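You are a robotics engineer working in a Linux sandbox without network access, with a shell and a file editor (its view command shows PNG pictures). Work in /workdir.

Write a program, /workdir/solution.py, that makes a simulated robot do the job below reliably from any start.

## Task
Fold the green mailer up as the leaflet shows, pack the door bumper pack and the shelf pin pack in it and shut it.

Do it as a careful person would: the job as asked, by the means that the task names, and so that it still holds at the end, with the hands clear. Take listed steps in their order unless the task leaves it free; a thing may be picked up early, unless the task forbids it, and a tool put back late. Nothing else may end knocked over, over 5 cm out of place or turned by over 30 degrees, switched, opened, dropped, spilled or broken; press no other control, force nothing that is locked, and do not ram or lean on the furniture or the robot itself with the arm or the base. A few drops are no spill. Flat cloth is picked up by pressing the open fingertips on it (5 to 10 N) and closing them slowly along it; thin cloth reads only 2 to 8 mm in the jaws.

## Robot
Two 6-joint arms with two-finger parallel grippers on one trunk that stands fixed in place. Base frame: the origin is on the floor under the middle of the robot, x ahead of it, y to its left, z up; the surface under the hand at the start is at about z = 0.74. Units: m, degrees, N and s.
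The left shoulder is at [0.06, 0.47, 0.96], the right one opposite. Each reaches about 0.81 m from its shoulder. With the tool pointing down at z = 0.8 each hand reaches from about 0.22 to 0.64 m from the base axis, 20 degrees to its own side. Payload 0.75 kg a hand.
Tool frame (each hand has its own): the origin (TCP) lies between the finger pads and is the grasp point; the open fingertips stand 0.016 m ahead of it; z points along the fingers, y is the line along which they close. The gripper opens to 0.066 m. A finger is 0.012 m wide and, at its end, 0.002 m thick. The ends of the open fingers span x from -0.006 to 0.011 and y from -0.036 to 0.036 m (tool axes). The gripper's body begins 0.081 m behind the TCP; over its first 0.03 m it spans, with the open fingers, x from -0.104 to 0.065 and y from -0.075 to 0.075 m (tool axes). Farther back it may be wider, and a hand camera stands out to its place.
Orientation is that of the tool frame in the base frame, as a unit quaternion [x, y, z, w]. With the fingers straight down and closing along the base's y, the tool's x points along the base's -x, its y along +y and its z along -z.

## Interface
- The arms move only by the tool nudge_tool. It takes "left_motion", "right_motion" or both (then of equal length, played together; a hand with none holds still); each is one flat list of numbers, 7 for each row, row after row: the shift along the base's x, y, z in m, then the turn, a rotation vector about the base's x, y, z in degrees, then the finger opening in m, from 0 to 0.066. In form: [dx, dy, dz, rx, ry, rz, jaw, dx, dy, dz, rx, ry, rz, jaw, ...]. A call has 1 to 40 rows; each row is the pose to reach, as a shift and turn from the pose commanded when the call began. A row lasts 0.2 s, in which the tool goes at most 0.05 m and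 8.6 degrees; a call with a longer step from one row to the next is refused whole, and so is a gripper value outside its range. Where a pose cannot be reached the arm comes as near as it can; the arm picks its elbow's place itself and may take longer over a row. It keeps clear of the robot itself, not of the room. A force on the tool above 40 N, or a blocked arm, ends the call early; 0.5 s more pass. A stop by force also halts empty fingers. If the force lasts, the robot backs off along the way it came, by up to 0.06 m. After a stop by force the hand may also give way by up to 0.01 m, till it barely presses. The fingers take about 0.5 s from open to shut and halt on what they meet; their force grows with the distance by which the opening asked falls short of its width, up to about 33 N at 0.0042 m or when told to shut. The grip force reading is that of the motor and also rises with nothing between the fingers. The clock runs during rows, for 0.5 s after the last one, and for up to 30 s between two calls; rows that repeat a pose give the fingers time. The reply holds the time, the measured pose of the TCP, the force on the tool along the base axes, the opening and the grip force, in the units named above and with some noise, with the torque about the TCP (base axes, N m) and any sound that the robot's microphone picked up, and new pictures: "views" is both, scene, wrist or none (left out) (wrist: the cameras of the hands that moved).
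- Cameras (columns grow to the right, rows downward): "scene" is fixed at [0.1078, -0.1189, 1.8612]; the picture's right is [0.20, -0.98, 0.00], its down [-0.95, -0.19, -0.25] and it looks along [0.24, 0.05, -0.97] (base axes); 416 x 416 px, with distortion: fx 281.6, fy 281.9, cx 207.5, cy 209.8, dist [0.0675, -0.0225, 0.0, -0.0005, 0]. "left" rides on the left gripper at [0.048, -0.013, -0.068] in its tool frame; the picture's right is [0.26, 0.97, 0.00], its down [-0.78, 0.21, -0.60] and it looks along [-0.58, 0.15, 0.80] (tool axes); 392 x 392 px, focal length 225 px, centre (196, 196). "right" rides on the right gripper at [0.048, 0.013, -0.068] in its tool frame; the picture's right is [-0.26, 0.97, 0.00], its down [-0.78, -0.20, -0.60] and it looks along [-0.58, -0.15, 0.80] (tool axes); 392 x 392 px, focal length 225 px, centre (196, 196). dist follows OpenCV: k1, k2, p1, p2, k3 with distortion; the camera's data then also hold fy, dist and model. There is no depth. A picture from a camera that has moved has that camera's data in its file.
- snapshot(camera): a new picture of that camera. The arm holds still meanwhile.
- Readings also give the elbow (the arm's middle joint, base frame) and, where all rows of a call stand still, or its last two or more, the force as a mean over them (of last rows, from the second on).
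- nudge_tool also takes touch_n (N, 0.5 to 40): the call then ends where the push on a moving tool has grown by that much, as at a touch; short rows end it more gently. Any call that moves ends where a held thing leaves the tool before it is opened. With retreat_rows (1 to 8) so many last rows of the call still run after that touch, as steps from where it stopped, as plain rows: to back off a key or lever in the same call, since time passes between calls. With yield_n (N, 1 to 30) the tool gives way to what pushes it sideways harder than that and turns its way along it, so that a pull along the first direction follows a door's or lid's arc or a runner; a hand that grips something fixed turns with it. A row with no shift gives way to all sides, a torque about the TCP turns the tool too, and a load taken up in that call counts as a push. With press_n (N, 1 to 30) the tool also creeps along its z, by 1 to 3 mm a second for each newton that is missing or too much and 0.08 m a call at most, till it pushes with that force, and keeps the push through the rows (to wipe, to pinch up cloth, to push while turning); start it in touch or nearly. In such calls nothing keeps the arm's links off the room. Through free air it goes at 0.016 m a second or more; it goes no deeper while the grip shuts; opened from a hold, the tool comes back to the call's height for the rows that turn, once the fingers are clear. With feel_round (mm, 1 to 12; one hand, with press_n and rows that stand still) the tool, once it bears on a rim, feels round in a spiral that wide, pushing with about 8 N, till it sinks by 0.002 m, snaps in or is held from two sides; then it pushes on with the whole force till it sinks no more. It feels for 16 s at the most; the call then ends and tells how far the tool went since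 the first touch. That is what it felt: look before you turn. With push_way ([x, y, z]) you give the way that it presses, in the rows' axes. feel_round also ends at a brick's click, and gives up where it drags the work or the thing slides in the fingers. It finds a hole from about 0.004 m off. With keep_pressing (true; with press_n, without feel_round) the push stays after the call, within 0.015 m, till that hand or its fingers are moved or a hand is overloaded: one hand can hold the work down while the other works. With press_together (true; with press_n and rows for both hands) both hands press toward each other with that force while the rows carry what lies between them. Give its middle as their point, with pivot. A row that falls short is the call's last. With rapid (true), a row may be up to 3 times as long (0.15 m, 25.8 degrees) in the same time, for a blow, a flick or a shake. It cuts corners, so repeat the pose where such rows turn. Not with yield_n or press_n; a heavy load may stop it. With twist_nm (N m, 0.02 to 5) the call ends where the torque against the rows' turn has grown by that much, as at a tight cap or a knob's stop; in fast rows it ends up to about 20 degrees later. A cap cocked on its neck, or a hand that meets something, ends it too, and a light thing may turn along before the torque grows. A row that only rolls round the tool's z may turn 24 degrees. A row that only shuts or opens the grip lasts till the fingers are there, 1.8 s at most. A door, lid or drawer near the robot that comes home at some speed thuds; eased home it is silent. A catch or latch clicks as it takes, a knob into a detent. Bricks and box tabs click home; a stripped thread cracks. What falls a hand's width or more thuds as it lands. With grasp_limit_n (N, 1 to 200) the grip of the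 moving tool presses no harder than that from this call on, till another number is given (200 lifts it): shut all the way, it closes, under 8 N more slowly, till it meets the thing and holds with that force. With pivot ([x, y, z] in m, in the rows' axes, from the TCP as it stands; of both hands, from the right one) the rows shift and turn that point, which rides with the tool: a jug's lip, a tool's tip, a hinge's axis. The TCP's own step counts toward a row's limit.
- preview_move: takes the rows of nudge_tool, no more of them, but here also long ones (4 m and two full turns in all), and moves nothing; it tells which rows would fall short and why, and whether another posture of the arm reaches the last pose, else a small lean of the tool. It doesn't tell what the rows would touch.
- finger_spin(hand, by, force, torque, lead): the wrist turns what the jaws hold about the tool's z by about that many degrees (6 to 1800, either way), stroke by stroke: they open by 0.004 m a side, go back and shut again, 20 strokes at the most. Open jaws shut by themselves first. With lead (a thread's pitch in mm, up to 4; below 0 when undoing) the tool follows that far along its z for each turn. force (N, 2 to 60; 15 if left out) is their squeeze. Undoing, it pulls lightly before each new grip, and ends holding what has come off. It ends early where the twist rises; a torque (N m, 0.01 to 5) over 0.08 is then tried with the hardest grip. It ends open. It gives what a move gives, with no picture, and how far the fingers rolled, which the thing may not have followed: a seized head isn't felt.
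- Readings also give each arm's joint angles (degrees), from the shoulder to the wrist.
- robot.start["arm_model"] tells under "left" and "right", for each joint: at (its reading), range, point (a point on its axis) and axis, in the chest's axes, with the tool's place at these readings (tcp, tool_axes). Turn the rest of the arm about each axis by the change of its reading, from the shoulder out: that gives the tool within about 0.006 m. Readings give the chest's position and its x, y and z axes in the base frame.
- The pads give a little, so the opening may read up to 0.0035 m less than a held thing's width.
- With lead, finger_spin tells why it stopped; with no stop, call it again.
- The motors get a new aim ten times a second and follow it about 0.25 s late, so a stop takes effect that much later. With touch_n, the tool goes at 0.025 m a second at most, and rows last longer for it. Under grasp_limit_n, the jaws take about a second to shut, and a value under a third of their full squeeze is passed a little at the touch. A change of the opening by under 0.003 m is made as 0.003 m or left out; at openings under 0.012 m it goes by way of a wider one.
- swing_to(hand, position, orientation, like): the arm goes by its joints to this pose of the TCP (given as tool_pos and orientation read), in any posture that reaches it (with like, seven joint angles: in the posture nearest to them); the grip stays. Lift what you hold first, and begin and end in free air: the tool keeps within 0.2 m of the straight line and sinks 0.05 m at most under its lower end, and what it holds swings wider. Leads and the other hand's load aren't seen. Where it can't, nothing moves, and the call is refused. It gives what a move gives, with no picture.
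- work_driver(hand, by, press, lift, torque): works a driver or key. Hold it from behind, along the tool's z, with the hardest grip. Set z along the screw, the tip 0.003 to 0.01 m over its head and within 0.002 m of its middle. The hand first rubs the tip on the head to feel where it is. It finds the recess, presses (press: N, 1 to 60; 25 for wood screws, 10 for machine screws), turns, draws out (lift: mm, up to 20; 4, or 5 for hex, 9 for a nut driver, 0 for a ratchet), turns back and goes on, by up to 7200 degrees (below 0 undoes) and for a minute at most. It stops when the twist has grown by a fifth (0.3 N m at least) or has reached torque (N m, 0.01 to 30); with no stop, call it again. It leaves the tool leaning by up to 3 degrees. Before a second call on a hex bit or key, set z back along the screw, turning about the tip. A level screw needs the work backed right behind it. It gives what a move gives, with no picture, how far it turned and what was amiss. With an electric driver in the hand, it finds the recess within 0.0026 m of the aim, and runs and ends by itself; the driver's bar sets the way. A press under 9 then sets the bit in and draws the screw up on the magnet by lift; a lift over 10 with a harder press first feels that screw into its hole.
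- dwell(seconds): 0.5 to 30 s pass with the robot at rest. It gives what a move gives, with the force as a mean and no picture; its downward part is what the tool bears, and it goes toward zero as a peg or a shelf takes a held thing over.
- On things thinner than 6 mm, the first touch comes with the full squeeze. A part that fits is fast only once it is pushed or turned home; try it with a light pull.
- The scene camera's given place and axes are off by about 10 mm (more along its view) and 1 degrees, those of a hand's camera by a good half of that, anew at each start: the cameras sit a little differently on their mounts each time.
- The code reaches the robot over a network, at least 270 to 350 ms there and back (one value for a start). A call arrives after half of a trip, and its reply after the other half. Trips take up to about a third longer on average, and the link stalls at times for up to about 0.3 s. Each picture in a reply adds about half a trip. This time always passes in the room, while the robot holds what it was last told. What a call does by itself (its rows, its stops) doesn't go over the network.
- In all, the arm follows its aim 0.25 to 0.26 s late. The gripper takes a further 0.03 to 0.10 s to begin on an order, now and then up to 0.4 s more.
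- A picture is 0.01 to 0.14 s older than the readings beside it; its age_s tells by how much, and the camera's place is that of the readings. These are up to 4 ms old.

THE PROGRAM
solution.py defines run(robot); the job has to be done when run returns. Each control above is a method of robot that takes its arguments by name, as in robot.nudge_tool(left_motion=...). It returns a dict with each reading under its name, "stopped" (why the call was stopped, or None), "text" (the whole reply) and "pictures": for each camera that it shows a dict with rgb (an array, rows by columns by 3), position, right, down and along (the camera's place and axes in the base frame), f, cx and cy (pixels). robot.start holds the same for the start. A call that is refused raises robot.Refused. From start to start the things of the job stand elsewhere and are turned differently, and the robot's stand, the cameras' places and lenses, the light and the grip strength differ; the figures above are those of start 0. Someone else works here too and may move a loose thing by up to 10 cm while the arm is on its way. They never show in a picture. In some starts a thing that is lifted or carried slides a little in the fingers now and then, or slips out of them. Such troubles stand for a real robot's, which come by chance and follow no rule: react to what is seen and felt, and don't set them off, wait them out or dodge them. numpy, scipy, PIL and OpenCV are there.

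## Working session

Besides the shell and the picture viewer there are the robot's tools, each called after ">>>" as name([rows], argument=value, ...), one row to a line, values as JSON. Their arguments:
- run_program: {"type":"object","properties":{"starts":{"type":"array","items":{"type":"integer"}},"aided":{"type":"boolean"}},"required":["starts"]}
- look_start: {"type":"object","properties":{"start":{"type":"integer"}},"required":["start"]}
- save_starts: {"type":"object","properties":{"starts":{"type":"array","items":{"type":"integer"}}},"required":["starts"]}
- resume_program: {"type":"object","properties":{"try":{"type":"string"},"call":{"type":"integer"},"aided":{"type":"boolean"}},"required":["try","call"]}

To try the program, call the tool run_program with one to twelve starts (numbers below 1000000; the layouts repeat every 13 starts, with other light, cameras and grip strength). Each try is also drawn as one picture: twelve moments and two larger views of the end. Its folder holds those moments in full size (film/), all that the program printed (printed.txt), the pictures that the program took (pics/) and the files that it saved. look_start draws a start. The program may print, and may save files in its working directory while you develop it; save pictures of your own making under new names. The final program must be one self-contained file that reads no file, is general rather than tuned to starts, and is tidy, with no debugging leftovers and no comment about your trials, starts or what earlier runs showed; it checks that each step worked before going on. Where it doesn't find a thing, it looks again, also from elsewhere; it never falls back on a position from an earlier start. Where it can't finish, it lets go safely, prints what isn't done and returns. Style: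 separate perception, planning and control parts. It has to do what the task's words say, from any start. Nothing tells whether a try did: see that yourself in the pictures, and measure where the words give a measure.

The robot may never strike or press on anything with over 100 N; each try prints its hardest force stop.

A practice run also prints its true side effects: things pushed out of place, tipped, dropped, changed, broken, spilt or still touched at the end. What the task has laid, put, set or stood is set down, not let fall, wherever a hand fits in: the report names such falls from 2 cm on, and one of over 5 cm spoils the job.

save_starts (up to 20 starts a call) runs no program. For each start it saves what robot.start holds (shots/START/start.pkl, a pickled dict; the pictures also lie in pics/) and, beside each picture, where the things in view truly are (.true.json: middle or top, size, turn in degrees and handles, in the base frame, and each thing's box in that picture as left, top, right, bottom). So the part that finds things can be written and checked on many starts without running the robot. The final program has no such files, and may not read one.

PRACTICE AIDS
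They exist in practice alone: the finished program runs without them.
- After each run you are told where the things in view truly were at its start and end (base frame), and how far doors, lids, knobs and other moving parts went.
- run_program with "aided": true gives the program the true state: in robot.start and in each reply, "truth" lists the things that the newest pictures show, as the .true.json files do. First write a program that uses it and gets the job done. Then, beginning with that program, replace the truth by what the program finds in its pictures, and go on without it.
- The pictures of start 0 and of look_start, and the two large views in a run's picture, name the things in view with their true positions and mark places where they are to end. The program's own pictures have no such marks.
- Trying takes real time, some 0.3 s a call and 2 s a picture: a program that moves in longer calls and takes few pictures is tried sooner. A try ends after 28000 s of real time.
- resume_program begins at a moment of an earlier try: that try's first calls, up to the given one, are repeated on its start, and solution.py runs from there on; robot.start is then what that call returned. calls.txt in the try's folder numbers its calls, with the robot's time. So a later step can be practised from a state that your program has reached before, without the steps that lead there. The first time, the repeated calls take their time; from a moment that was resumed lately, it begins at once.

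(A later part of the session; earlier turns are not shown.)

```bash
cd /workdir; cat src/d_see.py
```

```text
# ======================================================================= perception

def square(size):
    return np.ones((size, size), np.uint8)


class Camera:
    """A pinhole camera: its place, its axes (right, down, along) as columns, and its lens."""

    def __init__(self, place, axes, focal, centre):
        self.place, self.axes, self.focal, self.centre = place, axes, focal, centre

    def moved(self, pivot, rotation, shift):
        return Camera(pivot + rotation @ (self.place - pivot) + shift, rotation @ self.axes, self.focal, self.centre)

    def pixels(self, points):
        """Picture coordinates, counted from the picture's corner."""
        local = (points - self.place) @ self.axes
        return local[..., :2] / np.maximum(local[..., 2:], 1.0) * self.focal + self.centre

    def on_level(self, pixels, height):
        rays = np.c_[(pixels - self.centre) / self.focal, np.ones(len(pixels))] @ self.axes.T
        return self.place + rays * (height - self.place[2]) / np.minimum(rays[:, 2:], -1e-3)

    def fill(self, canvas, points, colour):
        """Paints the convex figure that these points span; what is too near is cut off."""
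        depth = (points - self.place) @ self.axes[:, 2] - 10
        if depth.min() < 0:
            near, far = depth < 0, depth >= 0
            share = depth[far, None] / (depth[far, None] - depth[near])
            cuts = points[far, None] + share[..., None] * (points[near] - points[far, None])
            points = np.r_[points[far], cuts.reshape(-1, 3)]
        if len(points) > 2:
            spots = self.pixels(points) * len(canvas) / (2 * self.centre[1]) - 0.5
            cv2.fillConvexPoly(canvas, cv2.convexHull(np.round(16 * spots).astype(np.int32)), colour, shift=4)


def card_share(rgb, greenness):
    """How much of each pixel is card. `greenness` (0 on the table, 1 on card) is blind to shade but favours the
    brighter side of an edge, so along edges the share comes from the green excess of the pixels around."""
    red, green, blue = np.moveaxis(cv2.GaussianBlur(rgb.astype(np.float32), (0, 0), 0.5), 2, 0)
    excess, smooth = green - np.maximum(red, blue), cv2.GaussianBlur(greenness, (0, 0), 0.7)
    sure, bare = (smooth > 0.6).astype(np.float32), (smooth < 0.25).astype(np.float32)
    nearby = lambda image: cv2.GaussianBlur(image, (0, 0), 1.8)
    high, low = (nearby(excess * mask) / (nearby(mask) + 1e-6) for mask in (sure, bare))
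    share = np.clip((excess - low) / np.maximum(high - low, 5), 0, 1)
    edge = (nearby(sure) > 0.02) & (nearby(bare) > 0.02)
    return np.maximum(np.clip((greenness - 0.2) / 0.6, 0, 1), share * edge).astype(np.float32)


class View:
    """A picture of a hand's camera, sorted into card, packs and the robot's own dark parts."""

    def __init__(self, picture, hand, q):
        self.hand, self.q = hand, q
        axes = Rotation.from_matrix(np.c_[picture['right'], picture['down'], picture['along']]).as_matrix()
        self.as_read = Camera(1000 * np.array(picture['position']), axes, picture['f'],
                              np.array([picture['cx'], picture['cy']], float))
        red, green, blue = np.moveaxis(np.log(picture['rgb'].astype(np.float32) + 6), 2, 0)
        tint = green - np.maximum(red, blue)
        smooth, light = cv2.GaussianBlur(tint, (0, 0), 1.2), np.maximum(red, green)
        bright = light > np.percentile(light, 95) - 0.75
        card = np.percentile(np.r_[smooth[bright & (smooth > 0.15)], [0.25] * 200], 35)
        table = np.median(np.r_[smooth[bright & (smooth < 0.05)], [-0.07] * 200])
        pale = np.percentile(np.r_[light[smooth > 0.15], [np.percentile(light, 95) - 0.3] * 200], 85)
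        self.card = card_share(picture['rgb'], (tint - table) / (card - table))
        warmth = cv2.GaussianBlur(np.minimum(red, green) - blue, (0, 0), 0.8)
        wood = np.median(np.r_[warmth[bright & (smooth < 0.05)], [0.2] * 200])
        self.packs = {'door bumper pack': (warmth < min(wood, 0.2) - 0.5) & (blue > green),
                      'shelf pin pack': (warmth > wood + 0.45) & (np.abs(red - green - 0.05 + table) < 0.2)}
        robot = ((light < pale - 0.3) & (smooth < 0.75 * card)).astype(np.uint8)
        hidden = robot | np.any(list(self.packs.values()), 0)
        self.clear = 1 - cv2.dilate(cv2.morphologyEx(hidden, cv2.MORPH_OPEN, square(5)), square(7)).astype(np.float32)

    def camera(self, calibration):
        """The camera where it truly was."""
        (tcp, axes), (tip, true_axes) = forward(self.hand, self.q), calibration.tip(self.q)
        camera = self.as_read.moved(tcp, true_axes @ axes.T, tip - TCP_TO_TIP * true_axes[:, 2] - tcp)
        return camera.moved(camera.place, turn(true_axes @ calibration.tilt), true_axes @ calibration.mount)


def beside_fingers(views):
    """The part of a camera's picture that the open fingers leave free, from views of many places."""
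    fingers = (np.mean([view.clear for view in views], 0) < 0.55).astype(np.uint8)
    return 1 - cv2.morphologyEx(fingers, cv2.MORPH_OPEN, square(9)).astype(np.float32)


def far_to_near(corners, normals, eye):
    """An order of the panels in which none hides a later one."""
    middles = np.array([points.mean(0) for points in corners])
    toward = normals * np.sign(((eye - middles) * normals).sum(1))[:, None]
    heights = [points @ toward.T - (middles * toward).sum(1) for points in corners]
    lowest, highest = np.array([h.min(0) for h in heights]), np.array([h.max(0) for h in heights])
    hides, left, order = np.minimum(-lowest.T, highest), list(range(len(corners))), []
    while left:
        order.append(left.pop(int(np.maximum(hides[np.ix_(left, left)] - 1, 0).sum(1).argmin())))
    return order


def paint_mailer(canvas, camera, mailer):
    """Paints the mailer as the camera should see it: its faces white, its cut edges black."""
    names = [name for name in PANELS if not mailer.covered(name)]
    corners = [mailer.corners(name) for name in names]
    normals = np.array([mailer.pose(name)[0][:, 2] for name in names])
    for i in far_to_near(corners, normals, camera.place):
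        name, points = names[i], corners[i]
        lift = normals[i] * np.sign((camera.place - points[0]) @ normals[i]) * CARD / 2
        camera.fill(canvas, np.r_[points + lift, points - lift], 255)
        if len(CUT_SIDES[name]):
            rim = points[CUT_SIDES[name]]
            facing = np.cross(rim[:, 1] - rim[:, 0], normals[i])
            facing *= np.sign(((rim[:, 0] - points.mean(0)) * facing).sum(1))[:, None]
            for side in rim[((camera.place - rim[:, 0]) * facing).sum(1) > 0]:
                camera.fill(canvas, np.r_[side + lift, side - lift], 0)
            camera.fill(canvas, points + lift, 255)
        for slot, hand in SLOTS if name == 'base' else ():
            if not mailer.locked(hand):
                camera.fill(canvas, slot @ mailer.pose(name)[0].T + mailer.pose(name)[1] + lift, 0)


class Match:
    """Compares what was seen in some pictures with paintings of a model."""

    def __init__(self, seen, weights, paint):
        self.seen, self.weights, self.paint = seen, weights, paint
        self.shrunk = {}

    def gap(self, model, shrink, blur):
        """Blurred difference between painting and pictures, at a `shrink`th of their size."""
        size = len(self.seen[0]) // shrink
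        small = lambda image: cv2.resize(image, (size, size), interpolation=cv2.INTER_AREA)
        if shrink not in self.shrunk:
            self.shrunk[shrink] = [(small(s * w), small(w)) for s, w in zip(self.seen, self.weights)]
        gaps = []
        for i, (seen, weight) in enumerate(self.shrunk[shrink]):
            canvas = np.zeros((3 * size, 3 * size), np.uint8)
            self.paint(canvas, i, model)
            gaps.append(cv2.GaussianBlur(small(canvas) * weight / 255 - seen, (0, 0), blur).ravel())
        return np.concatenate(gaps) * shrink

    def cost(self, model, shrink=2):
        """About how many pixels differ."""
        return shrink * float(np.abs(self.gap(model, shrink, 0.8)).sum())

    def refine(self, build, values, steps, spread, stages=((4, 2.0), (2, 1.5), (2, 0.8), (1, 1.0))):
        """Gauss-Newton from coarse to fine, on the numbers from which `build` makes the model. `steps` move an edge
        by a pixel or so; `spread` is how far each number may lie from its first value. Gives the model and how much
        the pictures tell about the numbers."""
        first, values, prior = np.array(values, float), np.array(values, float), np.diag(np.asarray(spread) ** -2.0)
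        for shrink, blur in stages:
            gap_at, reach = lambda v: self.gap(build(v), shrink, blur), np.asarray(steps) * shrink * blur
            slopes = np.array([(gap_at(values + e) - gap_at(values - e)) / np.float32(2 * e.sum()) for e in np.diag(reach)])
            told, gap = slopes @ slopes.T / 4, gap_at(values)
            for _ in range(6):
                change = -np.linalg.solve(told + prior, slopes @ gap / 4 + prior @ (values - first))
                change /= max(1, np.abs(change / reach).max() / 2.5)
                trial = gap_at(values + change)
                if trial @ trial > gap @ gap:
                    break
                values, gap = values + change, trial
                if np.abs(change / reach).max() < 0.05:
                    break
        return build(values), told


def card_match(views, paint):
    return Match([view.card for view in views], [view.clear for view in views], paint)


def mailer_match(views, calibrations):
    cameras = [view.camera(calibrations[view.hand]) for view in views]
    return card_match(views, lambda canvas, i, mailer: paint_mailer(canvas, cameras[i], mailer))


def find_blank(views, calibrations):
    """Rough place of the flat blank: slides and turns its outline over a plan of the table."""
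    cell, corner, size = 6.0, np.array([-100.0, -600.0]), 200
    grid = np.dstack([*(corner[:, None, None] + cell * np.mgrid[:size, :size]), np.full((size, size), TABLE)])
    votes, count = np.zeros((size, size), np.float32), 0.5
    for view in views:
        camera = view.camera(calibrations[view.hand])
        spots = camera.pixels(grid).astype(np.float32)
        clear = cv2.remap(view.clear, spots, None, cv2.INTER_LINEAR)
        votes, count = votes + clear * (2 * cv2.remap(view.card, spots, None, cv2.INTER_LINEAR) - 1), count + clear
    best = []
    for yaw in range(-180, 180, 4):
        stencil, flat = np.zeros((111, 111), np.float32), Mailer(0, 0, yaw)
        for name in PANELS:
            cv2.fillConvexPoly(stencil, np.round(flat.corners(name)[:, 1::-1] / cell + 55).astype(np.int32), 1)
        score = cv2.filter2D(votes / count, -1, stencil, borderType=cv2.BORDER_CONSTANT) / stencil.sum()
        best.append((score.max(), *(corner + cell * np.array(np.unravel_index(score.argmax(), score.shape))), yaw))
    return Mailer(*max(best)[1:]) if max(best)[0] > 0.35 else None


def shapes(part):
    """The ways in which a part of the mailer may stand, each as the angles of its creases."""
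    hand, kind = part.split()[0], part.split()[-1]
    if kind == 'side':
        return [side_angles(hand, *pair) for pair in [*product(range(0, 91, 15), range(0, 151, 25)), (90, 180)]]
    spans = {'back': {'back': range(0, 101, 10), 'lid': range(-45, 16, 15)},
             'lid': {'lid': range(-45, 91, 9), 'tuck': range(0, 106, 15)},
             'ear': {part: range(-40, 121, 10)}}.get(kind, {part: range(0, 111, 10)})
    return [dict(zip(spans, angles)) for angles in product(*spans.values())]


def track(views, calibrations, mailer, choices=(), drift=15.0):
    """Fits the mailer's place and its bent creases to the views. Each of the `choices` lists shapes of one part, of
    which the best is taken first. Gives the mailer and the share of the card in view that it does not explain."""
    match, loose = mailer_match(views, calibrations), {name for choice in choices for name in choice[0]}
    for stages in (((8, 2.0), (4, 2.0))[drift < 8:], ((4, 1.5), (4, 0.8)), ((4, 0.8), (2, 1.0), (1, 1.0))):
        for choice in choices:
            mailer = min([mailer] + [mailer.folded(angles) for angles in choice], key=match.cost)
        names = [name for name in CREASES if (name in loose or mailer[name]) and not mailer.fixed(name)]
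        names = names if stages[-1][1] < 2 else []
        mailer, _ = match.refine(
            lambda v, rest=mailer: rest.placed(*v[:3]).folded(dict(zip(names, v[3:]))),
            [*mailer.place, *(mailer[name] for name in names)],
            [1, 1, 0.4, *(0.4 if name in ('back', 'lid') else 1 for name in names)],
            [drift, drift, drift / 2, *(20 if name in loose else 4 for name in names)], stages)
    return mailer, match.cost(mailer) / (1 + sum((view.card * view.clear).sum() for view in views))


def search(views, calibrations, mailer):
    """Rough place of a mailer that has been pushed away."""
    match, shifts = mailer_match(views, calibrations), range(-120, 121, 30)
    return min((mailer.placed(*(mailer.place + change)) for change in product(shifts, shifts, range(-40, 41, 20))),
               key=lambda guess: match.cost(guess, 8))


def find_pack(name, views, calibrations, floor=TABLE):
    """The pack of that name as it lies on a level, from the views that show it best; None if none does."""
    found, (length, width, height) = [], Pack.SIZES[name]
    for view in views:
        mask = cv2.morphologyEx(view.packs[name].astype(np.uint8), cv2.MORPH_CLOSE, square(5))
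        blobs = cv2.findContours(cv2.morphologyEx(mask, cv2.MORPH_OPEN, square(3)), cv2.RETR_EXTERNAL,
                                 cv2.CHAIN_APPROX_SIMPLE)[0]
        if blobs:
            camera, blob = view.camera(calibrations[view.hand]), cv2.convexHull(max(blobs, key=cv2.contourArea))
            outline = camera.on_level(blob[:, 0] + 0.5, floor + height * 0.7)[:, :2].astype(np.float32)
            share = cv2.contourArea(outline) / (length * width)
            if 0.45 < share < 2.4 and cv2.contourArea(blob) > 150:
                seen = cv2.fillConvexPoly(np.zeros_like(view.card), blob, 1)
                found.append((cv2.contourArea(blob) * min(share, 1) ** 3, cv2.minAreaRect(outline)[0], camera, seen,
                              np.maximum(view.clear, cv2.dilate(seen, square(9)))))
    if not found:
        return None
    _, middles, cameras, seen, weights = zip(*sorted(found, key=lambda item: -item[0])[:2])
    match = Match(seen, weights, lambda canvas, i, pack: cameras[i].fill(canvas, pack.corners(), 255))
    build = lambda values: Pack(name, *values, floor)
    start = min(((*middles[0], yaw) for yaw in range(0, 180, 12)), key=lambda values: match.cost(build(values)))
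    return match.refine(build, start, [1, 1, 2], [30, 30, 30])[0]


class Sighting:
    """The camera's pose against the flat blank in one view, and how well that view fixes it."""

    def __init__(self, view, calibration, mailer, rough):
        self.view, self.mailer, start = view, mailer, view.camera(calibration)
        green = np.argwhere(view.card * view.clear > 0.5)[::20, ::-1]
        self.pivot = np.median(start.on_level(np.r_[green, [start.centre]], TABLE), axis=0)
        placed = lambda values: start.moved(self.pivot, about(values[:3], 1), values[3:])
        match = card_match([view], lambda canvas, _, camera: paint_mailer(canvas, camera, mailer))
        stages = ((8, 2.0), (8, 1.0), (4, 1.5), (4, 0.8), (2, 1.0)) if rough else ((2, 1.0), (1, 1.0), (1, 0.8))
        self.camera, told = match.refine(placed, np.zeros(6), [1.2, 1.2, 0.5, 1, 1, 2.5], [3, 3, 6, 30, 30, 12], stages)
        doubt = np.linalg.inv(told + 1e-4 * np.eye(6)) + np.diag([0.08, 0.08, 0.05, 0.3, 0.3, 0.3]) ** 2
        self.scale = np.linalg.cholesky(np.linalg.inv(doubt)).T

    def miss(self, calibration, mailer):
        """How far off this view is, in units of its doubt, with the arm so and the blank there."""
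        camera = self.view.camera(calibration).moved(
            mailer.at(), about(Z, self.mailer.yaw - mailer.yaw), self.mailer.at() - mailer.at())
        spin = turn_between(self.camera.axes, camera.axes)
        shift = camera.place - self.camera.moved(self.pivot, turn(spin), 0).place
        return self.scale @ np.r_[np.degrees(spin), shift]


def calibrate(views, mailer):
    """Finds the errors of both arms and cameras, and the flat blank's place, from many views of it. Also gives how
    far each view disagrees, in units of its doubt."""
    spread = np.array([0.7, 0.5, 0.7, 2, 2, 2, 4, 4, 3, 4, 4, 9, 0.5, 0.5, 0.5])
    values = np.r_[np.zeros(30), mailer.place]
    unpack = lambda v: ({hand: Calibration(hand, v[15 * i:15 * i + 15]) for i, hand in enumerate(HANDS)},
                        Mailer(*v[30:]))
    for rough in (True, False):
        calibrations, mailer = unpack(values)
        sightings = [Sighting(view, calibrations[view.hand], mailer, rough) for view in views]

        def misses(v):
            arms, blank_now = unpack(v)
            return np.concatenate([s.miss(arms[s.view.hand], blank_now) for s in sightings] + [v[:30] / np.tile(spread, 2)])
        for loss in ('soft_l1', 'cauchy'):
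            values = least_squares(misses, values, loss=loss, f_scale=2.0, max_nfev=25).x
    return (*unpack(values), np.linalg.norm(misses(values)[:-30].reshape(-1, 6), axis=1))
```

```bash
cd /workdir; cat src/e_plan.py
```

```text
# ======================================================================= planning

class Goal:
    """A point on a hand's way. What is left out stays as it was; `push` is the force to exert."""

    def __init__(self, tip=None, axes=None, jaw=None, push=None):
        self.tip, self.axes, self.jaw, self.push = tip, axes, jaw, push

    def shifted(self, shift):
        return Goal(self.tip + shift, self.axes, self.jaw, self.push)


WALL_PLACE, LID_PLACE = (412.0, 85.0, -78.0), (335.0, 35.0, -90.0)
BOX_PLACE, PACKING_PLACE = (361.0, 80.0, -91.0), (351.0, -8.0, -85.0)
PACK_OF = {'left': 'shelf pin pack', 'right': 'door bumper pack'}
PARKING = {'left': (340.0, 450.0), 'right': (360.0, -375.0)}
DOWN, GRASP_HEIGHT, GRASP_LEAN = tool_axes(-Z, -X), 5.0, 10.0
SURVEY = {
    'left': [(66, 4, 122, -52, 51, -31), (57, 6, 117, 15, 40, 42), (42, 5, 126, 72, 27, 18), (11, 21, 144, 114, 77, 1),
             (19, 49, 65, 65, 75, 110), (26, 50, 64, 48, 108, -18), (29, 55, 43, 18, 108, -58)],
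    'right': [(81, 19, 113, -80, 61, -35), (31, 47, 65, 70, 72, 93), (24, 30, 113, 104, 61, 58), (53, 0, 126, 75, 24, 37),
              (54, 19, 116, 49, 27, 16), (35, 52, 64, 57, 90, 21), (38, 54, 35, 13, 107, -68)]}
FRONT_HOLD, LID_HOLD, CRANK_HOLD = (-21, 28, -0.73, 0.27, -14), (30, 187, 0.35, -0.4, -100), (-14, 7, 0.09, -0.37, 54)
FLAP_HOLD = (200, -15, 0.4, 0, -90)
EAR_CAMERA = {'front': -30, 'back': -50}
OVERFOLD = {'front': (150, 89, 162), 'back': (153, 84, 160), 'front ear': (147, 90, 165), 'back ear': (150, 90, 165),
            'tuck': (122, 71, 140), 'wing': (148, 87, 172)}
ASIDE = {'left': (-45, -4, -0.05, -0.02, 86), 'right': (42, -1, 0.14, -0.07, 86)}
LOCK_HOLD = {'left': (-21, 4, -0.35, -0.04, 34), 'right': (25, 12, 0.31, -0.32, 130)}
CATCH_LEAN, SCOOP_LEAN, SCOOP_FORCE, HOLD_FORCE, DRAG_FORCE = 10.0, 24.0, 11.0, 25.0, 10.0
STIFFNESS, KEPT, TABLE_FRICTION = 0.035, 0.56, 0.72
CRANK = [(0, 0, 45, 0), (20, 3, 35, 5), (45, 5, 10, 12), (65, 0, -5, 15), (80, -12, -5, 18), (95, -22, -5, 20),
         (108, -30, 0, 22), (118, -36, 0, 24)]
SIDE_RISE = [(0, 0, 4, 36), (8, 12, 20, 36), (30, 24, 20, 30), (55, 40, 20, 24), (78, 56, 20, 24)]


def between(stages, count):
    """Rows of numbers that run evenly through the stages, `count` rows to each."""
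    stages = np.array(stages, float)
    return [a + share * (b - a) for a, b in zip(stages, stages[1:]) for share in np.arange(1, count + 1) / count]


def leaning(toward, lean, camera_side):
    """Fingers down, with the wrist leaning that way."""
    return tool_axes(-Z * cosd(lean) - toward * sind(lean), camera_side)


def by_finger(point, axes, jaw, side, push=None):
    """The goal that puts the tip of the finger on that side at the point."""
    return Goal(point - jaw / 2 * axes[:, 1] * np.sign(axes[:, 1] @ side), axes, jaw, push)


def outward(hand):
    return -SIDE[hand] * Y


def viewing(hand, target, toward, distance, camera_side=-X):
    """The open hand's camera looks at the target from that direction, past the fingertips."""
    ray = unit([-0.31, -0.08 * SIDE[hand], 0.95])
    axes = tool_axes(-toward, camera_side) @ tool_axes(ray, X).T
    return Goal(target + distance * unit(toward) - axes @ [48, 13 * SIDE[hand], -84], axes, OPEN, 0 * Z)


def overviews(mailer, hand, distance):
    """One camera looks from over the mailer and one from its front, each from its own side; the best poses first."""
    x, y, _ = np.clip(mailer.at(45 * SIDE[hand]), (280, -130, 0), (440, 220, 0))
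    return [viewing(hand, np.array([x, y, TABLE + 30]), Z + more * (0.42 * outward(hand) - (0.48 if hand == 'left' else 0.08) * X), distance)
            for more in (1, 1.3, 1.7, 2.2)]


def close_ups(hand, spot, distance):
    """Poses that look at a spot on the table from above, or else more from the shoulder's side."""
    return [viewing(hand, spot, Z + lean * unit((SHOULDER[hand] - spot) * (1, 1, 0)), distance) for lean in (0.25, 0, 0.5, 0.8, 1.2, -0.3)]


def drag_route(mailer, place):
    """Places of the flat blank on its way: sideways first, so that the lid stays away from the table's back, and a
    little too far, as the fingers slip."""
    start = np.array([mailer.x, mailer.y, place[2] + wrap(mailer.yaw - place[2])])
    end = place + np.clip((place - start) * (0.15, 0.15, 0.5), (-12, -12, -10), (12, 12, 10))
    stages = [start, (min(start[0], end[0]), *end[1:]), end] if mailer.away(place) > 50 and end[0] > start[0] + 20 else [start, end]
    return [mailer] + [mailer.placed(*stage) for stage in between(stages, 6)]


def drag_ways(route, hand):
    """Shut fingers ride on the flat side wall, best where they stay well within reach. They trail the wrist, lest
    friction dig them in."""
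    ways = []
    for (out, trail), right in product(((0.35, 0.3), (0.4, 0.15), (0.45, 0)), (122, 150, 200)):
        choices = [[mailer.at(right * SIDE[hand], back, CARD) for mailer in route] for back in (0, 15, -15, 30, -30, 45, -45)]
        spots = min(choices, key=lambda way: max(45, *(abs(spot[0] - 365) for spot in way)))
        axes = tool_axes(-Z - out * outward(hand) - trail * X * max(unit(spots[-1] - spots[-2])[0], 0), -X)
        ways.append([Goal(spots[0], axes, 0)] + [Goal(end, axes, push=DRAG_FORCE * (TABLE_FRICTION * unit(end - start) - Z))
                                                 for start, end in zip(spots, spots[1:])])
    return ways


def wall_pinch(mailer, hand, jaw=None):
    """Fingers astride the standing front wall."""
    return Goal(mailer.frame('front').at(42, 22 * SIDE[hand]), leaning(SIDE[hand] * mailer.right, 8, SIDE[hand] * mailer.right), jaw)


def pack_grasps(pack, hand):
    """Both ways to take a pack by its long sides, the easier one first."""
    long_side = about(Z, pack.yaw) @ X
    long_side = long_side * np.sign(long_side @ (0.6 * outward(hand) - X) + 1e-9)
    return [Goal(pack.foot + GRASP_HEIGHT * Z, leaning(-way * long_side, GRASP_LEAN, way * long_side), OPEN) for way in (1, -1)]


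def holding(mailer, right, back, lean_right, lean_back, camera):
    """Shut fingers on the base; the camera is turned by that angle from the right toward the back."""
    return Goal(mailer.at(right, back, CARD), tool_axes(-mailer.way(lean_right, lean_back, 1),
                                                        mailer.way(cosd(camera), sind(camera))), 0)


def overfold(name, bent, angle):
    """How far to bend a crease so that it springs back to where it should stand; farther where it has been bent to
    `bent` before and stands at `angle` only."""
    first, rest, most = OVERFOLD[name.split(' ', 1)[-1]]
    if bent is None or angle < 0.35 * bent:
        return bent or first
    return min(bent + max(rest - angle, 0) / KEPT, most)


def crease_moment(name, angle):
    """What it takes, in N mm, to bend a fresh crease so far."""
    return STIFFNESS * PANELS[name].width * np.sign(angle) * min(abs(angle), 0.43 * abs(angle) + 7)


class Scoop:
    """Raises the edge of a flap that lies on the table, so that the open hand's outer finger gets under it."""

    def __init__(self, mailer, name, along, camera_side):
        self.name, self.along, self.camera_side = name, along, camera_side
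        self.length, flat = PANELS[name].outline[:, 0].max(), mailer.folded(dict.fromkeys(CREASES, 0))
        self.flap, self.edge = flat.frame(name), mailer.frame(name).at(self.length, along)
        self.gap = self.edge[2] - TABLE - CARD / 2

    def at(self, frame, beyond=0.0, off=-1.0, push=None, lean=SCOOP_LEAN, jaw=OPEN):
        """The fingertip so far beyond the edge of the flap, as it stands in that frame."""
        return by_finger(frame.at(self.length + beyond, self.along, off),
                         leaning(self.flap.out, lean, self.camera_side), jaw, self.flap.out, push)

    def start(self):
        return self.at(self.flap, 4, lean=CATCH_LEAN)

    def engage(self):
        """Slides over the table up to the edge, and presses against it."""
        return [self.at(self.flap, -1, push=-SCOOP_FORCE * self.flap.out - 3 * Z, lean=CATCH_LEAN)] + [Goal()] * 6

    def lift(self):
        """Friction carries the edge up, quickly lest it creep off, till the crease takes a set; the finger lets go."""
        way = [self.at(self.flap.bent(angle), -1, push=-SCOOP_FORCE * self.flap.out + Z * angle / 25, lean=CATCH_LEAN + angle / 4)
               for angle in (0, 3, 10, 20, 31, 42, 45, 45, 45)]
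        return way + [self.at(self.flap.bent(40), 8, push=0 * Z), self.start().shifted(20 * Z)]

    def under(self, lean):
        """Down to the table, and in under the raised edge."""
        return [self.at(self.flap, beyond, off, push, lean) for beyond, off, push in (
            (6, 8, 0 * Z), (4, 0, -Z), (-3, 0, -Z - 2 * self.flap.out))]

    def bending(self, frame, angle, depth, lean=SCOOP_LEAN, jaw=OPEN):
        """So deep under the flap, with the force that bends its crease so far."""
        return self.at(frame, -depth, -2, crease_moment(self.name, angle) / (self.length - depth) * frame.normal, lean, jaw)

    def overfolding(self, first, top):
        """The finger carries the flap round, while the other one draws in out of the holding hand's way."""
        return [self.bending(self.flap.bent(angle), angle, min(angle / 2.5, 16), jaw=np.interp(angle, [70, 110], [OPEN, 32]))
                for angle in np.r_[first:top:7, top]]


def wing_pinch(mailer, hand, back, lid, wing, tilt, depth=13.0, off=0.0, jaw=None, push=None):
    """Fingers on a lid wing, pointing at its crease, with the mailer folded so."""
    frame = mailer.folded({'back': back, 'lid': lid, hand + ' wing': wing}).frame(hand + ' wing')
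    return Goal(frame.at(depth, 198, off), tool_axes(frame.way(-cosd(tilt), -sind(tilt)), -frame.along), jaw, push)


def crank(mailer, hand, back, lid, wing, tilt):
    """The pinch on the wing, with the force that bends both creases and one that holds the base down."""
    force = (crease_moment('back', back) - crease_moment('lid', lid)) / PANELS['back'].outline[:, 0].max()
    push = mailer.frame('back', back).way(-np.interp(back, [30, 65, 85, 118, 135, 155], [0, 5, 14, 16, 10, 5.5]), 0, force)
    return wing_pinch(mailer, hand, back, lid, wing, tilt, push=push + 0.1 * SIDE[hand] * min(push[2], 0) * mailer.right)


def crank_stages(back, top):
    """Back wall, lid, wing and tilt of the hand, from the back wall's angle on up to `top`."""
    stages = np.array(CRANK + [(top, -36 - 0.8 * (top - 118), 0, 24)])
    return [[np.interp(angle, stages[:, 0], column) for column in stages.T] for angle in np.r_[back:top:4.0, top]]


def wing_entry(mailer, hand, stage):
    """With one finger under the wing, the hand shuts on it."""
    return [wing_pinch(mailer, hand, *stage, off=max(jaw / 2 - 3, 0), jaw=jaw, push=0 * Z)
            for jaw in (66, 66, 58, 48, 36, 24, 12, 0, 0, 0)]


def under_wing(mailer, hand, stage):
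    """One finger goes under the wing of a lid that is off the table."""
    wing, axes = mailer.frame(hand + ' wing'), wing_pinch(mailer, hand, *stage).axes
    return [by_finger(wing.at(out, 198, off), axes, OPEN, -wing.normal) for out, off in ((72, -7), (40, -5))]


def ear_push(mailer, hand, wall, angle, share):
    """Shut fingers behind an ear at that angle, with that share of the force that bends it so far."""
    name, end, side = '%s %s ear' % (hand, wall), 1 if wall == 'back' else -1, SIDE[hand]
    ear = mailer.frame(name, angle)
    up = mailer.way(side * np.interp(angle, [45, 150], [1.2, 0.8]), -end * np.interp(angle, [110, 155], [0, 0.22]), 1)
    return Goal(ear.at(47, 80 * end, -5), tool_axes(-up, mailer.way(side * cosd(EAR_CAMERA[wall]), sind(EAR_CAMERA[wall]))), 0,
                share * crease_moment(name, max(angle, 20)) / 47 * ear.normal)


def ear_way(mailer, hand, wall, top):
    """Comes from outside, gets behind an ear and pushes it round to that angle."""
    first = min(mailer['%s %s ear' % (hand, wall)], 60) - 24
    way = [ear_push(mailer, hand, wall, angle, np.clip((angle - first - 24) / 30, 0, 1)) for angle in np.r_[first:top:9, top]]
    return [way[0].shifted(mailer.way(SIDE[hand] * 40, 0, 25) * (first < 0))] + way


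def ear_press(mailer, hand, wall, share, force):
    """Shut fingers on an ear's top edge, that share of the way to where the ear stands square and its wall upright."""
    name = '%s %s ear' % (hand, wall)
    square = {wall: 93, name: min(mailer[name], 90 - 0.5 * max(mailer[name] - 95, 0))}
    ear = mailer.folded({crease: mailer[crease] + share * (angle - mailer[crease]) for crease, angle in square.items()}).frame(name)
    return Goal(ear.at(28, 123 if wall == 'back' else -123), leaning(outward(hand), 8, -outward(hand)), 0, -force * Z)


def side_folded(mailer, hand, outer, over):
    return mailer.folded(side_angles(hand, outer, over))


def straddle(mailer, hand, outer, over, radius, lean, jaw=None):
    """One fingertip on the inner side wall's outer face; the other, unless `jaw` is given, on the outer wall's."""
    folded = side_folded(mailer, hand, outer, over)
    point, wall = folded.frame(hand + ' inner').at(radius, 0, -CARD / 2), folded.frame(hand + ' outer')
    out = SIDE[hand] * mailer.right
    axes = about(mailer.right, 7) @ leaning(out, lean, -mailer.back)
    if jaw is None:
        jaw = (CARD / 2 + (point - wall.origin) @ wall.normal) / abs(axes[:, 1] @ wall.normal)
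    return by_finger(point, axes, jaw, -out, -np.interp(outer + over, [140, 180, 225, 240], [0, 3, 3, 0]) * Z)


def side_way(mailer, hand):
    """Raises a side wall from where it stands and turns its inner wall over into the box."""
    outer, over = mailer[hand + ' outer'] - 6, mailer.over(hand) - 6
    if mailer.locked(hand):
        return [straddle(mailer, hand, 90, 175, 40, 0, 34)]
    if over > 55:
        rise, stages = [(outer, over, 48, 28, OPEN)], [(outer, over, 48, 28), (86, max(over, 105), 45, 22)]
    else:
        stages = [(86, 92, 47, 28), (86, 105, 45, 22)]
        rise = [(outer, over, 48, 28, 56)]
        rise += between(rise + [(76, 60, 48, 28, 56), (*stages[0], 62)], 7)
    return [straddle(mailer, hand, *row) for row in rise + between(stages + [(87, 148, 48, 2)], 10)]


def side_squeeze(mailer, hand, start, height):
    """From `start`, the fingers shut on the side wall, keeping that height."""
    shut = straddle(mailer, hand, 90, 180, 40, 0, 8)
    end = np.r_[shut.tip[:2], height]
    return [Goal(start.tip + share * (end - start.tip), shut.axes, start.jaw + share * (8 - start.jaw), 0 * Z)
            for share in np.linspace(0.2, 1, 5)] + [Goal(end, jaw=0)] * 5


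def tuck_pinch(mailer, hand, angle, depth=22.0, jaw=None):
    """Fingers on the tuck flap from the side, so deep, with the flap at that angle."""
    tuck = mailer.frame('tuck', angle)
    return Goal(tuck.at(32, SIDE[hand] * (87 - depth)), tool_axes(-SIDE[hand] * tuck.along, tuck.out), jaw)


def wing_push(mailer, hand, angle, radius=45.0, play=0.0):
    """From the side: one fingertip on the outer face of a wing at that angle, the other behind the lid."""
    flat, wing = mailer.frame(hand + ' wing', 0), mailer.frame(hand + ' wing', angle)
    point = wing.at(radius, 200, -CARD / 2)
    jaw = (point - flat.origin) @ flat.normal + CARD / 2 + np.interp(angle, [80, 115], [12, 0]) + play
    push = -flat.out * crease_moment(hand + ' wing', angle) / radius * max(sind(angle), 0) * (play == 0)
    return by_finger(point, tool_axes(flat.way(-1, 0, -np.interp(angle, [20, 120], [0.4, 0])), -flat.along), np.clip(jaw, 12, OPEN), flat.normal, push)


def corner_grip(mailer, hand, lid, tuck, play=0.0, out=0.0):
    """Fingers astride the crease between lid and tuck flap, always on the same two spots, so that they bend it by
    shutting. `play` takes the front finger off the flap, `out` takes both back from the crease."""
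    folded, along = mailer.folded({'lid': lid, 'tuck': tuck}), SIDE[hand] * 60
    point = folded.frame('lid').at(85, along, -CARD / 2)
    across = folded.frame('tuck').at(32, along, -CARD / 2) - point
    up, tilt = np.cross(unit(across), mailer.right), np.interp(lid, [-40, 10, 40, 56], [72, 52, 32, 22])
    axes = tool_axes(-up * cosd(tilt) - SIDE[hand] * mailer.right * sind(tilt), SIDE[hand] * mailer.right)
    return by_finger(point + (6 * sind(tilt) + out) * up, axes, min(np.linalg.norm(across) + play, OPEN), -across)


def lid_press(mailer, hand, lid):
    """One finger on the lid and the other in the air before it."""
    point = mailer.frame('lid', lid).at(85, SIDE[hand] * 60, -CARD / 2)
    up = mailer.way(0, -sind(10), cosd(10))
    axes = tool_axes(-up * cosd(22) - SIDE[hand] * mailer.right * sind(22), SIDE[hand] * mailer.right)
    return by_finger(point + 2 * up, axes, OPEN, mailer.back)


def wall_press(mailer):
    """Open fingers on the top edge of the front wall, leaning out of the lid's way."""
    return Goal(mailer.frame('front').at(64, 0, -0.5), leaning(-mailer.back, 17, mailer.back), 60)


def pack_place(mailer, hand):
    """The grasp on the hand's pack where that is to lie in the box."""
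    return Goal(mailer.at(35 * SIDE[hand], 4, CARD + GRASP_HEIGHT), leaning(-mailer.back, GRASP_LEAN, mailer.back))


def in_box(mailer, pack):
    """Whether the pack lies on the base, out of the way of the wings and the tuck flap."""
    corners = pack.corners() - mailer.at()
    return np.abs(corners @ mailer.right).max() < 86 and -54 < (corners @ mailer.back).min() and (corners @ mailer.back).max() < 68
```

```bash
cd /workdir; cat src/f_ctl.py src/h_run.py; cat dev/e23.py
```

```text
# ======================================================================= control

class Servo:
    """Aims one soft arm: learns its joints' friction, its sag and the offset of its command."""

    GIVE = np.radians([0.58, 0.225, 0.19, 0.68, 0.42, 3.0]) / 1000

    def __init__(self, hand, reply):
        self.hand, self.calibration = hand, Calibration(hand)
        self.model = np.r_[np.radians([0.17, 0.72, 0.43, 0.25, 0.2, 0.2]), np.ones(6), np.zeros(6)]
        self.doubt = np.diag(np.r_[np.radians([0.05, 0.15, 0.1, 0.08, 0.05, 0.05]), np.full(6, 0.2),
                                   np.zeros(6)] ** 2)
        self.jaw = OPEN
        self.read(reply)
        self.restart(self.q - weight_sag(hand, self.q))

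    def read(self, reply):
        self.q = read_joints(reply, self.hand)
        self.force = np.array(reply[self.hand + '_wrist_force'])
        self.opening = 1000 * reply[self.hand + '_opening']

    def restart(self, commanded):
        """Starts afresh from the readings, with the commanded joint angles known only roughly."""
        self.aim, self.way, self.push = self.q, np.zeros(6), np.zeros(3)
        self.command = forward(self.hand, commanded)
        self.model[12:] = self.doubt[12:] = self.doubt[:, 12:] = 0
        self.doubt[12:, 12:] = np.diag(np.r_[8, 8, 10, np.radians([1.5] * 3)] ** 2)

    def now(self):
        return self.calibration.tip(self.q)

    def aimed(self):
        return self.calibration.tip(self.aim)

    def miss(self):
        return self.now()[0] - self.aimed()[0]

    def _drift(self, q, way):
        """Linear map from the model to how far the joints come to rest off their command."""
        tcp, axes = forward(self.hand, q)
        slope = jacobian(self.hand, q, tcp)
        slope[3:] = axes.T @ slope[3:]
        return np.c_[-np.diag(way), np.diag(weight_sag(self.hand, q)), np.linalg.inv(slope)]

    def row(self, q, way, push):
        """The command that brings the joints to q, moving that way and pushing so."""
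        tcp, axes = forward(self.hand, q)
        load = self.GIVE * (push @ jacobian(self.hand, q, tcp + TCP_TO_TIP * axes[:, 2])[:3])
        tcp, axes = forward(self.hand, q + load - self._drift(q, way)[:, :12] @ self.model[:12])
        return tcp - self.model[12:15], axes @ turn(-self.model[15:])

    def rows(self, path):
        """Commands for a path of (joints, jaw, push). Each joint's friction is made up for, but not while the hand
        pushes on the spot: there the joints would creep on."""
        way, mark, last, rows = self.way, self.aim, self.aim, []
        for q, jaw, push in path:
            moves = np.abs(q - mark) > np.radians(0.04)
            way, mark = np.where(moves, np.sign(q - mark), way), np.where(moves, q, mark)
            if push.any() and np.abs(q - last).max() < 1e-5:
                way = np.zeros(6)
            rows.append((self.row(q, way, push), q, way, jaw, push))
            last = q
        return rows

    def learn(self, before):
        """Kalman update after a move through free air."""
        travel = np.abs(self.q - before)
        self.doubt[12:, 12:] += np.diag(np.r_[[1.0] * 3, np.radians([0.3] * 3)] ** 2) * min(travel.sum(), 1)
        slope = self._drift(self.q, self.way)
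        noise = np.radians([0.11, 0.12, 0.15, 0.3, 0.15, 0.3]) + self.model[:6] * (travel < np.radians(0.08))
        gain = self.doubt @ slope.T @ np.linalg.inv(slope @ self.doubt @ slope.T + np.diag(noise ** 2))
        self.model = self.model + gain @ (self.q - self.aim)
        self.doubt = self.doubt - gain @ slope @ self.doubt
        self.aim = self.q


class Hands:
    """Moves both hands along ways of goals."""

    def __init__(self, robot):
        self.robot, self.reply, self.clicks = robot, robot.start, 0
        self.servo = {hand: Servo(hand, robot.start) for hand in HANDS}

    def __getitem__(self, hand):
        return self.servo[hand]

    def path(self, hand, goals, step, by_joints):
        """Cuts a way into rows of (joints, jaw, push)."""
        servo = self.servo[hand]
        (tip, axes), q, jaw, push, path = servo.aimed(), servo.aim, servo.jaw, servo.push, []
        for goal in goals:
            end = tip if goal.tip is None else goal.tip
            end_axes = axes if goal.axes is None else goal.axes
            end_push = push if goal.push is None else np.asarray(goal.push, float)
            jaw = jaw if goal.jaw is None else goal.jaw
            end_q, spin = servo.calibration.joints_for(end, end_axes), turn_between(axes, end_axes)
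            if end_q is None:
                raise Trouble('the %s hand cannot reach %s' % (hand, np.round(end)))
            swing = np.abs(end_q - q) @ [1, 1, 1, 0.5, 1, 0.5] if by_joints else np.linalg.norm(spin)
            count = max(1, int(np.ceil(max(np.linalg.norm(end - tip) / step, np.degrees(swing) / 5,
                                           np.linalg.norm(end_push - push) / 4) - 1e-6)))
            for share in np.arange(1, count + 1) / count:
                between = q + share * (end_q - q) if by_joints else servo.calibration.joints_for(
                    tip + share * (end - tip), turn(share * spin) @ axes)
                if between is None:
                    raise Trouble('the %s hand cannot get to %s' % (hand, np.round(end)))
                path.append((between, jaw, push + share * (end_push - push)))
            tip, axes, q, push = end, end_axes, end_q, end_push
        return path

    def move(self, ways, step=5.0, free=False, by_joints=False, **options):
        """Plays the ways (hand: goals). Moves through free air end gently and are learnt from."""
        paths = {hand: self.path(hand, goals, step, by_joints) for hand, goals in ways.items()}
        before = {hand: self.servo[hand].q for hand in paths}
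        for hand, path in paths.items():
            if free:
                start, (end, jaw, push) = path[-2][0] if len(path) > 1 else self.servo[hand].aim, path[-1]
                path[-1:] = [(end + share * (start - end), jaw, push) for share in (0.45, 0.15, 0)]
        self._follow(paths, options)
        for hand in paths if free else ():
            self.servo[hand].learn(before[hand])
        return self.reply

    def reachable(self, hand, choices, above=0.0):
        """The first of the goals, or ways, that the hand reaches with some room to spare, also from so far above."""
        for choice in choices:
            if all(self.servo[hand].calibration.joints_for(goal.tip + shift, goal.axes) is not None for goal in np.ravel(choice)
                   for shift in (above * Z, 12 * unit((goal.tip - SHOULDER[hand]) * (1, 1, 0)))):
                return choice
        raise Trouble('the %s hand cannot reach %s' % (hand, np.round(np.ravel(choices[0])[0].tip)))

    def travel(self, goals):
        """By the joints, through free air, to one goal for each hand."""
        self.move({hand: [goal] for hand, goal in goals.items()}, 30, free=True, by_joints=True)

    def withdraw(self, hands, way=60 * Z, **options):
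        """Stops pushing and backs off."""
        self.move({hand: [Goal(push=0 * Z), Goal(self.servo[hand].aimed()[0] + way)] for hand in hands}, 20,
                  free=True, **options)

    def approach(self, goals, above=100.0, gap=6.0):
        """Comes down to just over the goals."""
        self.travel({hand: goal.shifted(above * Z) for hand, goal in goals.items()})
        for height, step in ((gap + 18, 25), (gap, 7)):
            self.move({hand: [goal.shifted(height * Z)] for hand, goal in goals.items()}, step, free=True)

    def press(self, goals, force, above=100.0):
        """Comes down on the goals and bears on them with that force."""
        self.approach(goals, above)
        self.move({hand: [goal, Goal(push=-force * Z)] for hand, goal in goals.items()}, 4)
        if max(abs(self.servo[hand].miss()[2]) for hand in goals) > 12:
            raise Trouble('a finger does not bear where it should')

    def back_off(self, hand, opening):
        """After a mishap: stops pushing, opens so far, and leaves backward and upward as far as it reaches."""
        servo = self.servo[hand]
        tip, axes = servo.now()
        back = tip - axes[:, 2] * np.clip(TABLE + 200 - tip[2], 0, 70)
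        for goal in (Goal(tip, axes, servo.jaw, 0 * Z), Goal(jaw=opening), Goal(back),
                     *(Goal(np.r_[back[:2], height]) for height in TABLE + np.array([110, 150, 190]) if height > back[2])):
            with suppress(Trouble):
                self.move({hand: [goal, Goal()]}, 15, free=goal.jaw is None)

    def insist(self, hand, times=2):
        """Where the card resists more or less than was reckoned, moves the aim on by what the hand falls short."""
        servo = self.servo[hand]
        goal = servo.aimed()[0]
        for _ in range(times):
            self.move({hand: [Goal(servo.aimed()[0] + 0.8 * (goal - servo.now()[0]))] + [Goal()] * 5})

    def dwell(self, seconds):
        self.reply = self.robot.dwell(seconds=seconds)
        for servo in self.servo.values():
            servo.read(self.reply)

    def view(self, hand):
        return View(self.robot.snapshot(camera=hand)['pictures'][hand], hand, self.servo[hand].q)

    def calibrations(self):
        return {hand: servo.calibration for hand, servo in self.servo.items()}

    def _follow(self, paths, options, tries=3):
        """Plays the paths. A stop for which no moving hand's force is to blame slackens both hands: they take up
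        their loads again and go on."""
        holds = {hand: (servo.aim, servo.jaw, servo.push) for hand, servo in self.servo.items()
                 if hand not in paths and servo.push.any()}
        rows = {hand: self.servo[hand].rows(path) for hand, path in paths.items()}
        length = max(map(len, rows.values()))
        for first in range(0, length, 40):
            last = min(first + 40, length)
            why = self._play({hand: [part[min(i, len(part) - 1)] for i in range(first, last)]
                              for hand, part in rows.items()}, options if last == length else {})
            if why:
                break
        else:
            return
        stop = re.search(r'row (\d+) \((\w+) hand\)', why)
        if not (tries and stop and ('left the tool' in why or stop[2] in holds)):
            raise Trouble('a move was cut short: %s' % why)
        if holds:
            self._follow({hand: [(q, jaw, share * push) for share in (0.2, 0.4, 0.6, 0.8, 0.9)]
                          for hand, (q, jaw, push) in holds.items()}, {}, 0)
        done = max(first + int(stop[1]) - 2, 0)
        self._follow({hand: path[min(done, len(path) - 1):] for hand, path in paths.items()}, options, tries - 1)

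    def _play(self, rows, options):
        """One call of the robot. Gives the reason if it ended early."""
        motions = {}
        for hand, part in rows.items():
            tcp, axes = self.servo[hand].command
            motions[hand + '_motion'] = [float(value) for (end, end_axes), _, _, jaw, _ in part for value in np.r_[
                (end - tcp) / 1000, np.degrees(turn_between(axes, end_axes)), jaw / 1000]]
        try:
            self.reply = self.robot.nudge_tool(**motions, **options)
        except self.robot.Refused as refusal:
            raise Trouble('a move was refused: %s' % refusal)
        for hand, part in rows.items():
            servo = self.servo[hand]
            servo.command, servo.aim, servo.way, servo.jaw, servo.push = part[-1]
        self.clicks += self.reply.get('heard', '').count('click')
        why = self.reply['stopped'] or 'out of reach' * ('out of reach' in self.reply['text'])
        for hand, servo in self.servo.items():
            servo.read(self.reply)
            if self.reply['stopped']:
                servo.restart(servo.q)
            elif why and hand in rows:
                servo.restart(servo.q - weight_sag(hand, servo.q))
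        return why
def run(robot):
    job = Job(robot)
    steps = job.steps()
    for number, (_, step) in enumerate(steps):
        try:
            step()
        except Trouble as trouble:
            with suppress(Trouble):
                job.let_go()
            print('Stopped, as %s. Not done: %s.' % (trouble, '; '.join(name for name, _ in steps[number:])))
            return
    print('The mailer is folded, packed and shut.')

def _st(s, tag, h):
    r = s.hands.robot
    if r.dry: return
    hr = s.hands.reply; r.fresh = {}; r.snapshot(camera=h); T = r.fresh; m = s.mailer; M = np.array([m.right, m.back, Z])
    print(r.n, tag, [T.get(TN(h + ' ' + n), {}).get('now') for n in ('outer', 'top', 'inner')], 'tilt', T.get('green mailer', {}).get('tilt'), 'tip', M @ (s.hands[h].now()[0] - m.at()), 'F', M @ s.hands[h].force, 'op %.1f' % s.hands[h].opening, 'grip', hr[h + '_grip_force'], hr.get('heard', ''))
def _exp(s):
    hands, h = s.hands, 'right'
    hands.withdraw(['left'], 90 * Z)
    hands.move({h: [Goal(push=-32 * Z)] + [Goal()] * 3}); _st(s, 'push', h)
    for limit in (22, 19, 16, 13, 10):
        tip = hands[h].aimed()[0]; tip[2] = hands[h].now()[0][2]
        hands.move({h: [Goal(tip)] + [Goal()] * 6}, grasp_limit_n=limit); _st(s, 'grip %d' % limit, h)
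        if hands.clicks: break
Job.steps = lambda s: [('x', lambda: _exp(s))] * 20
```

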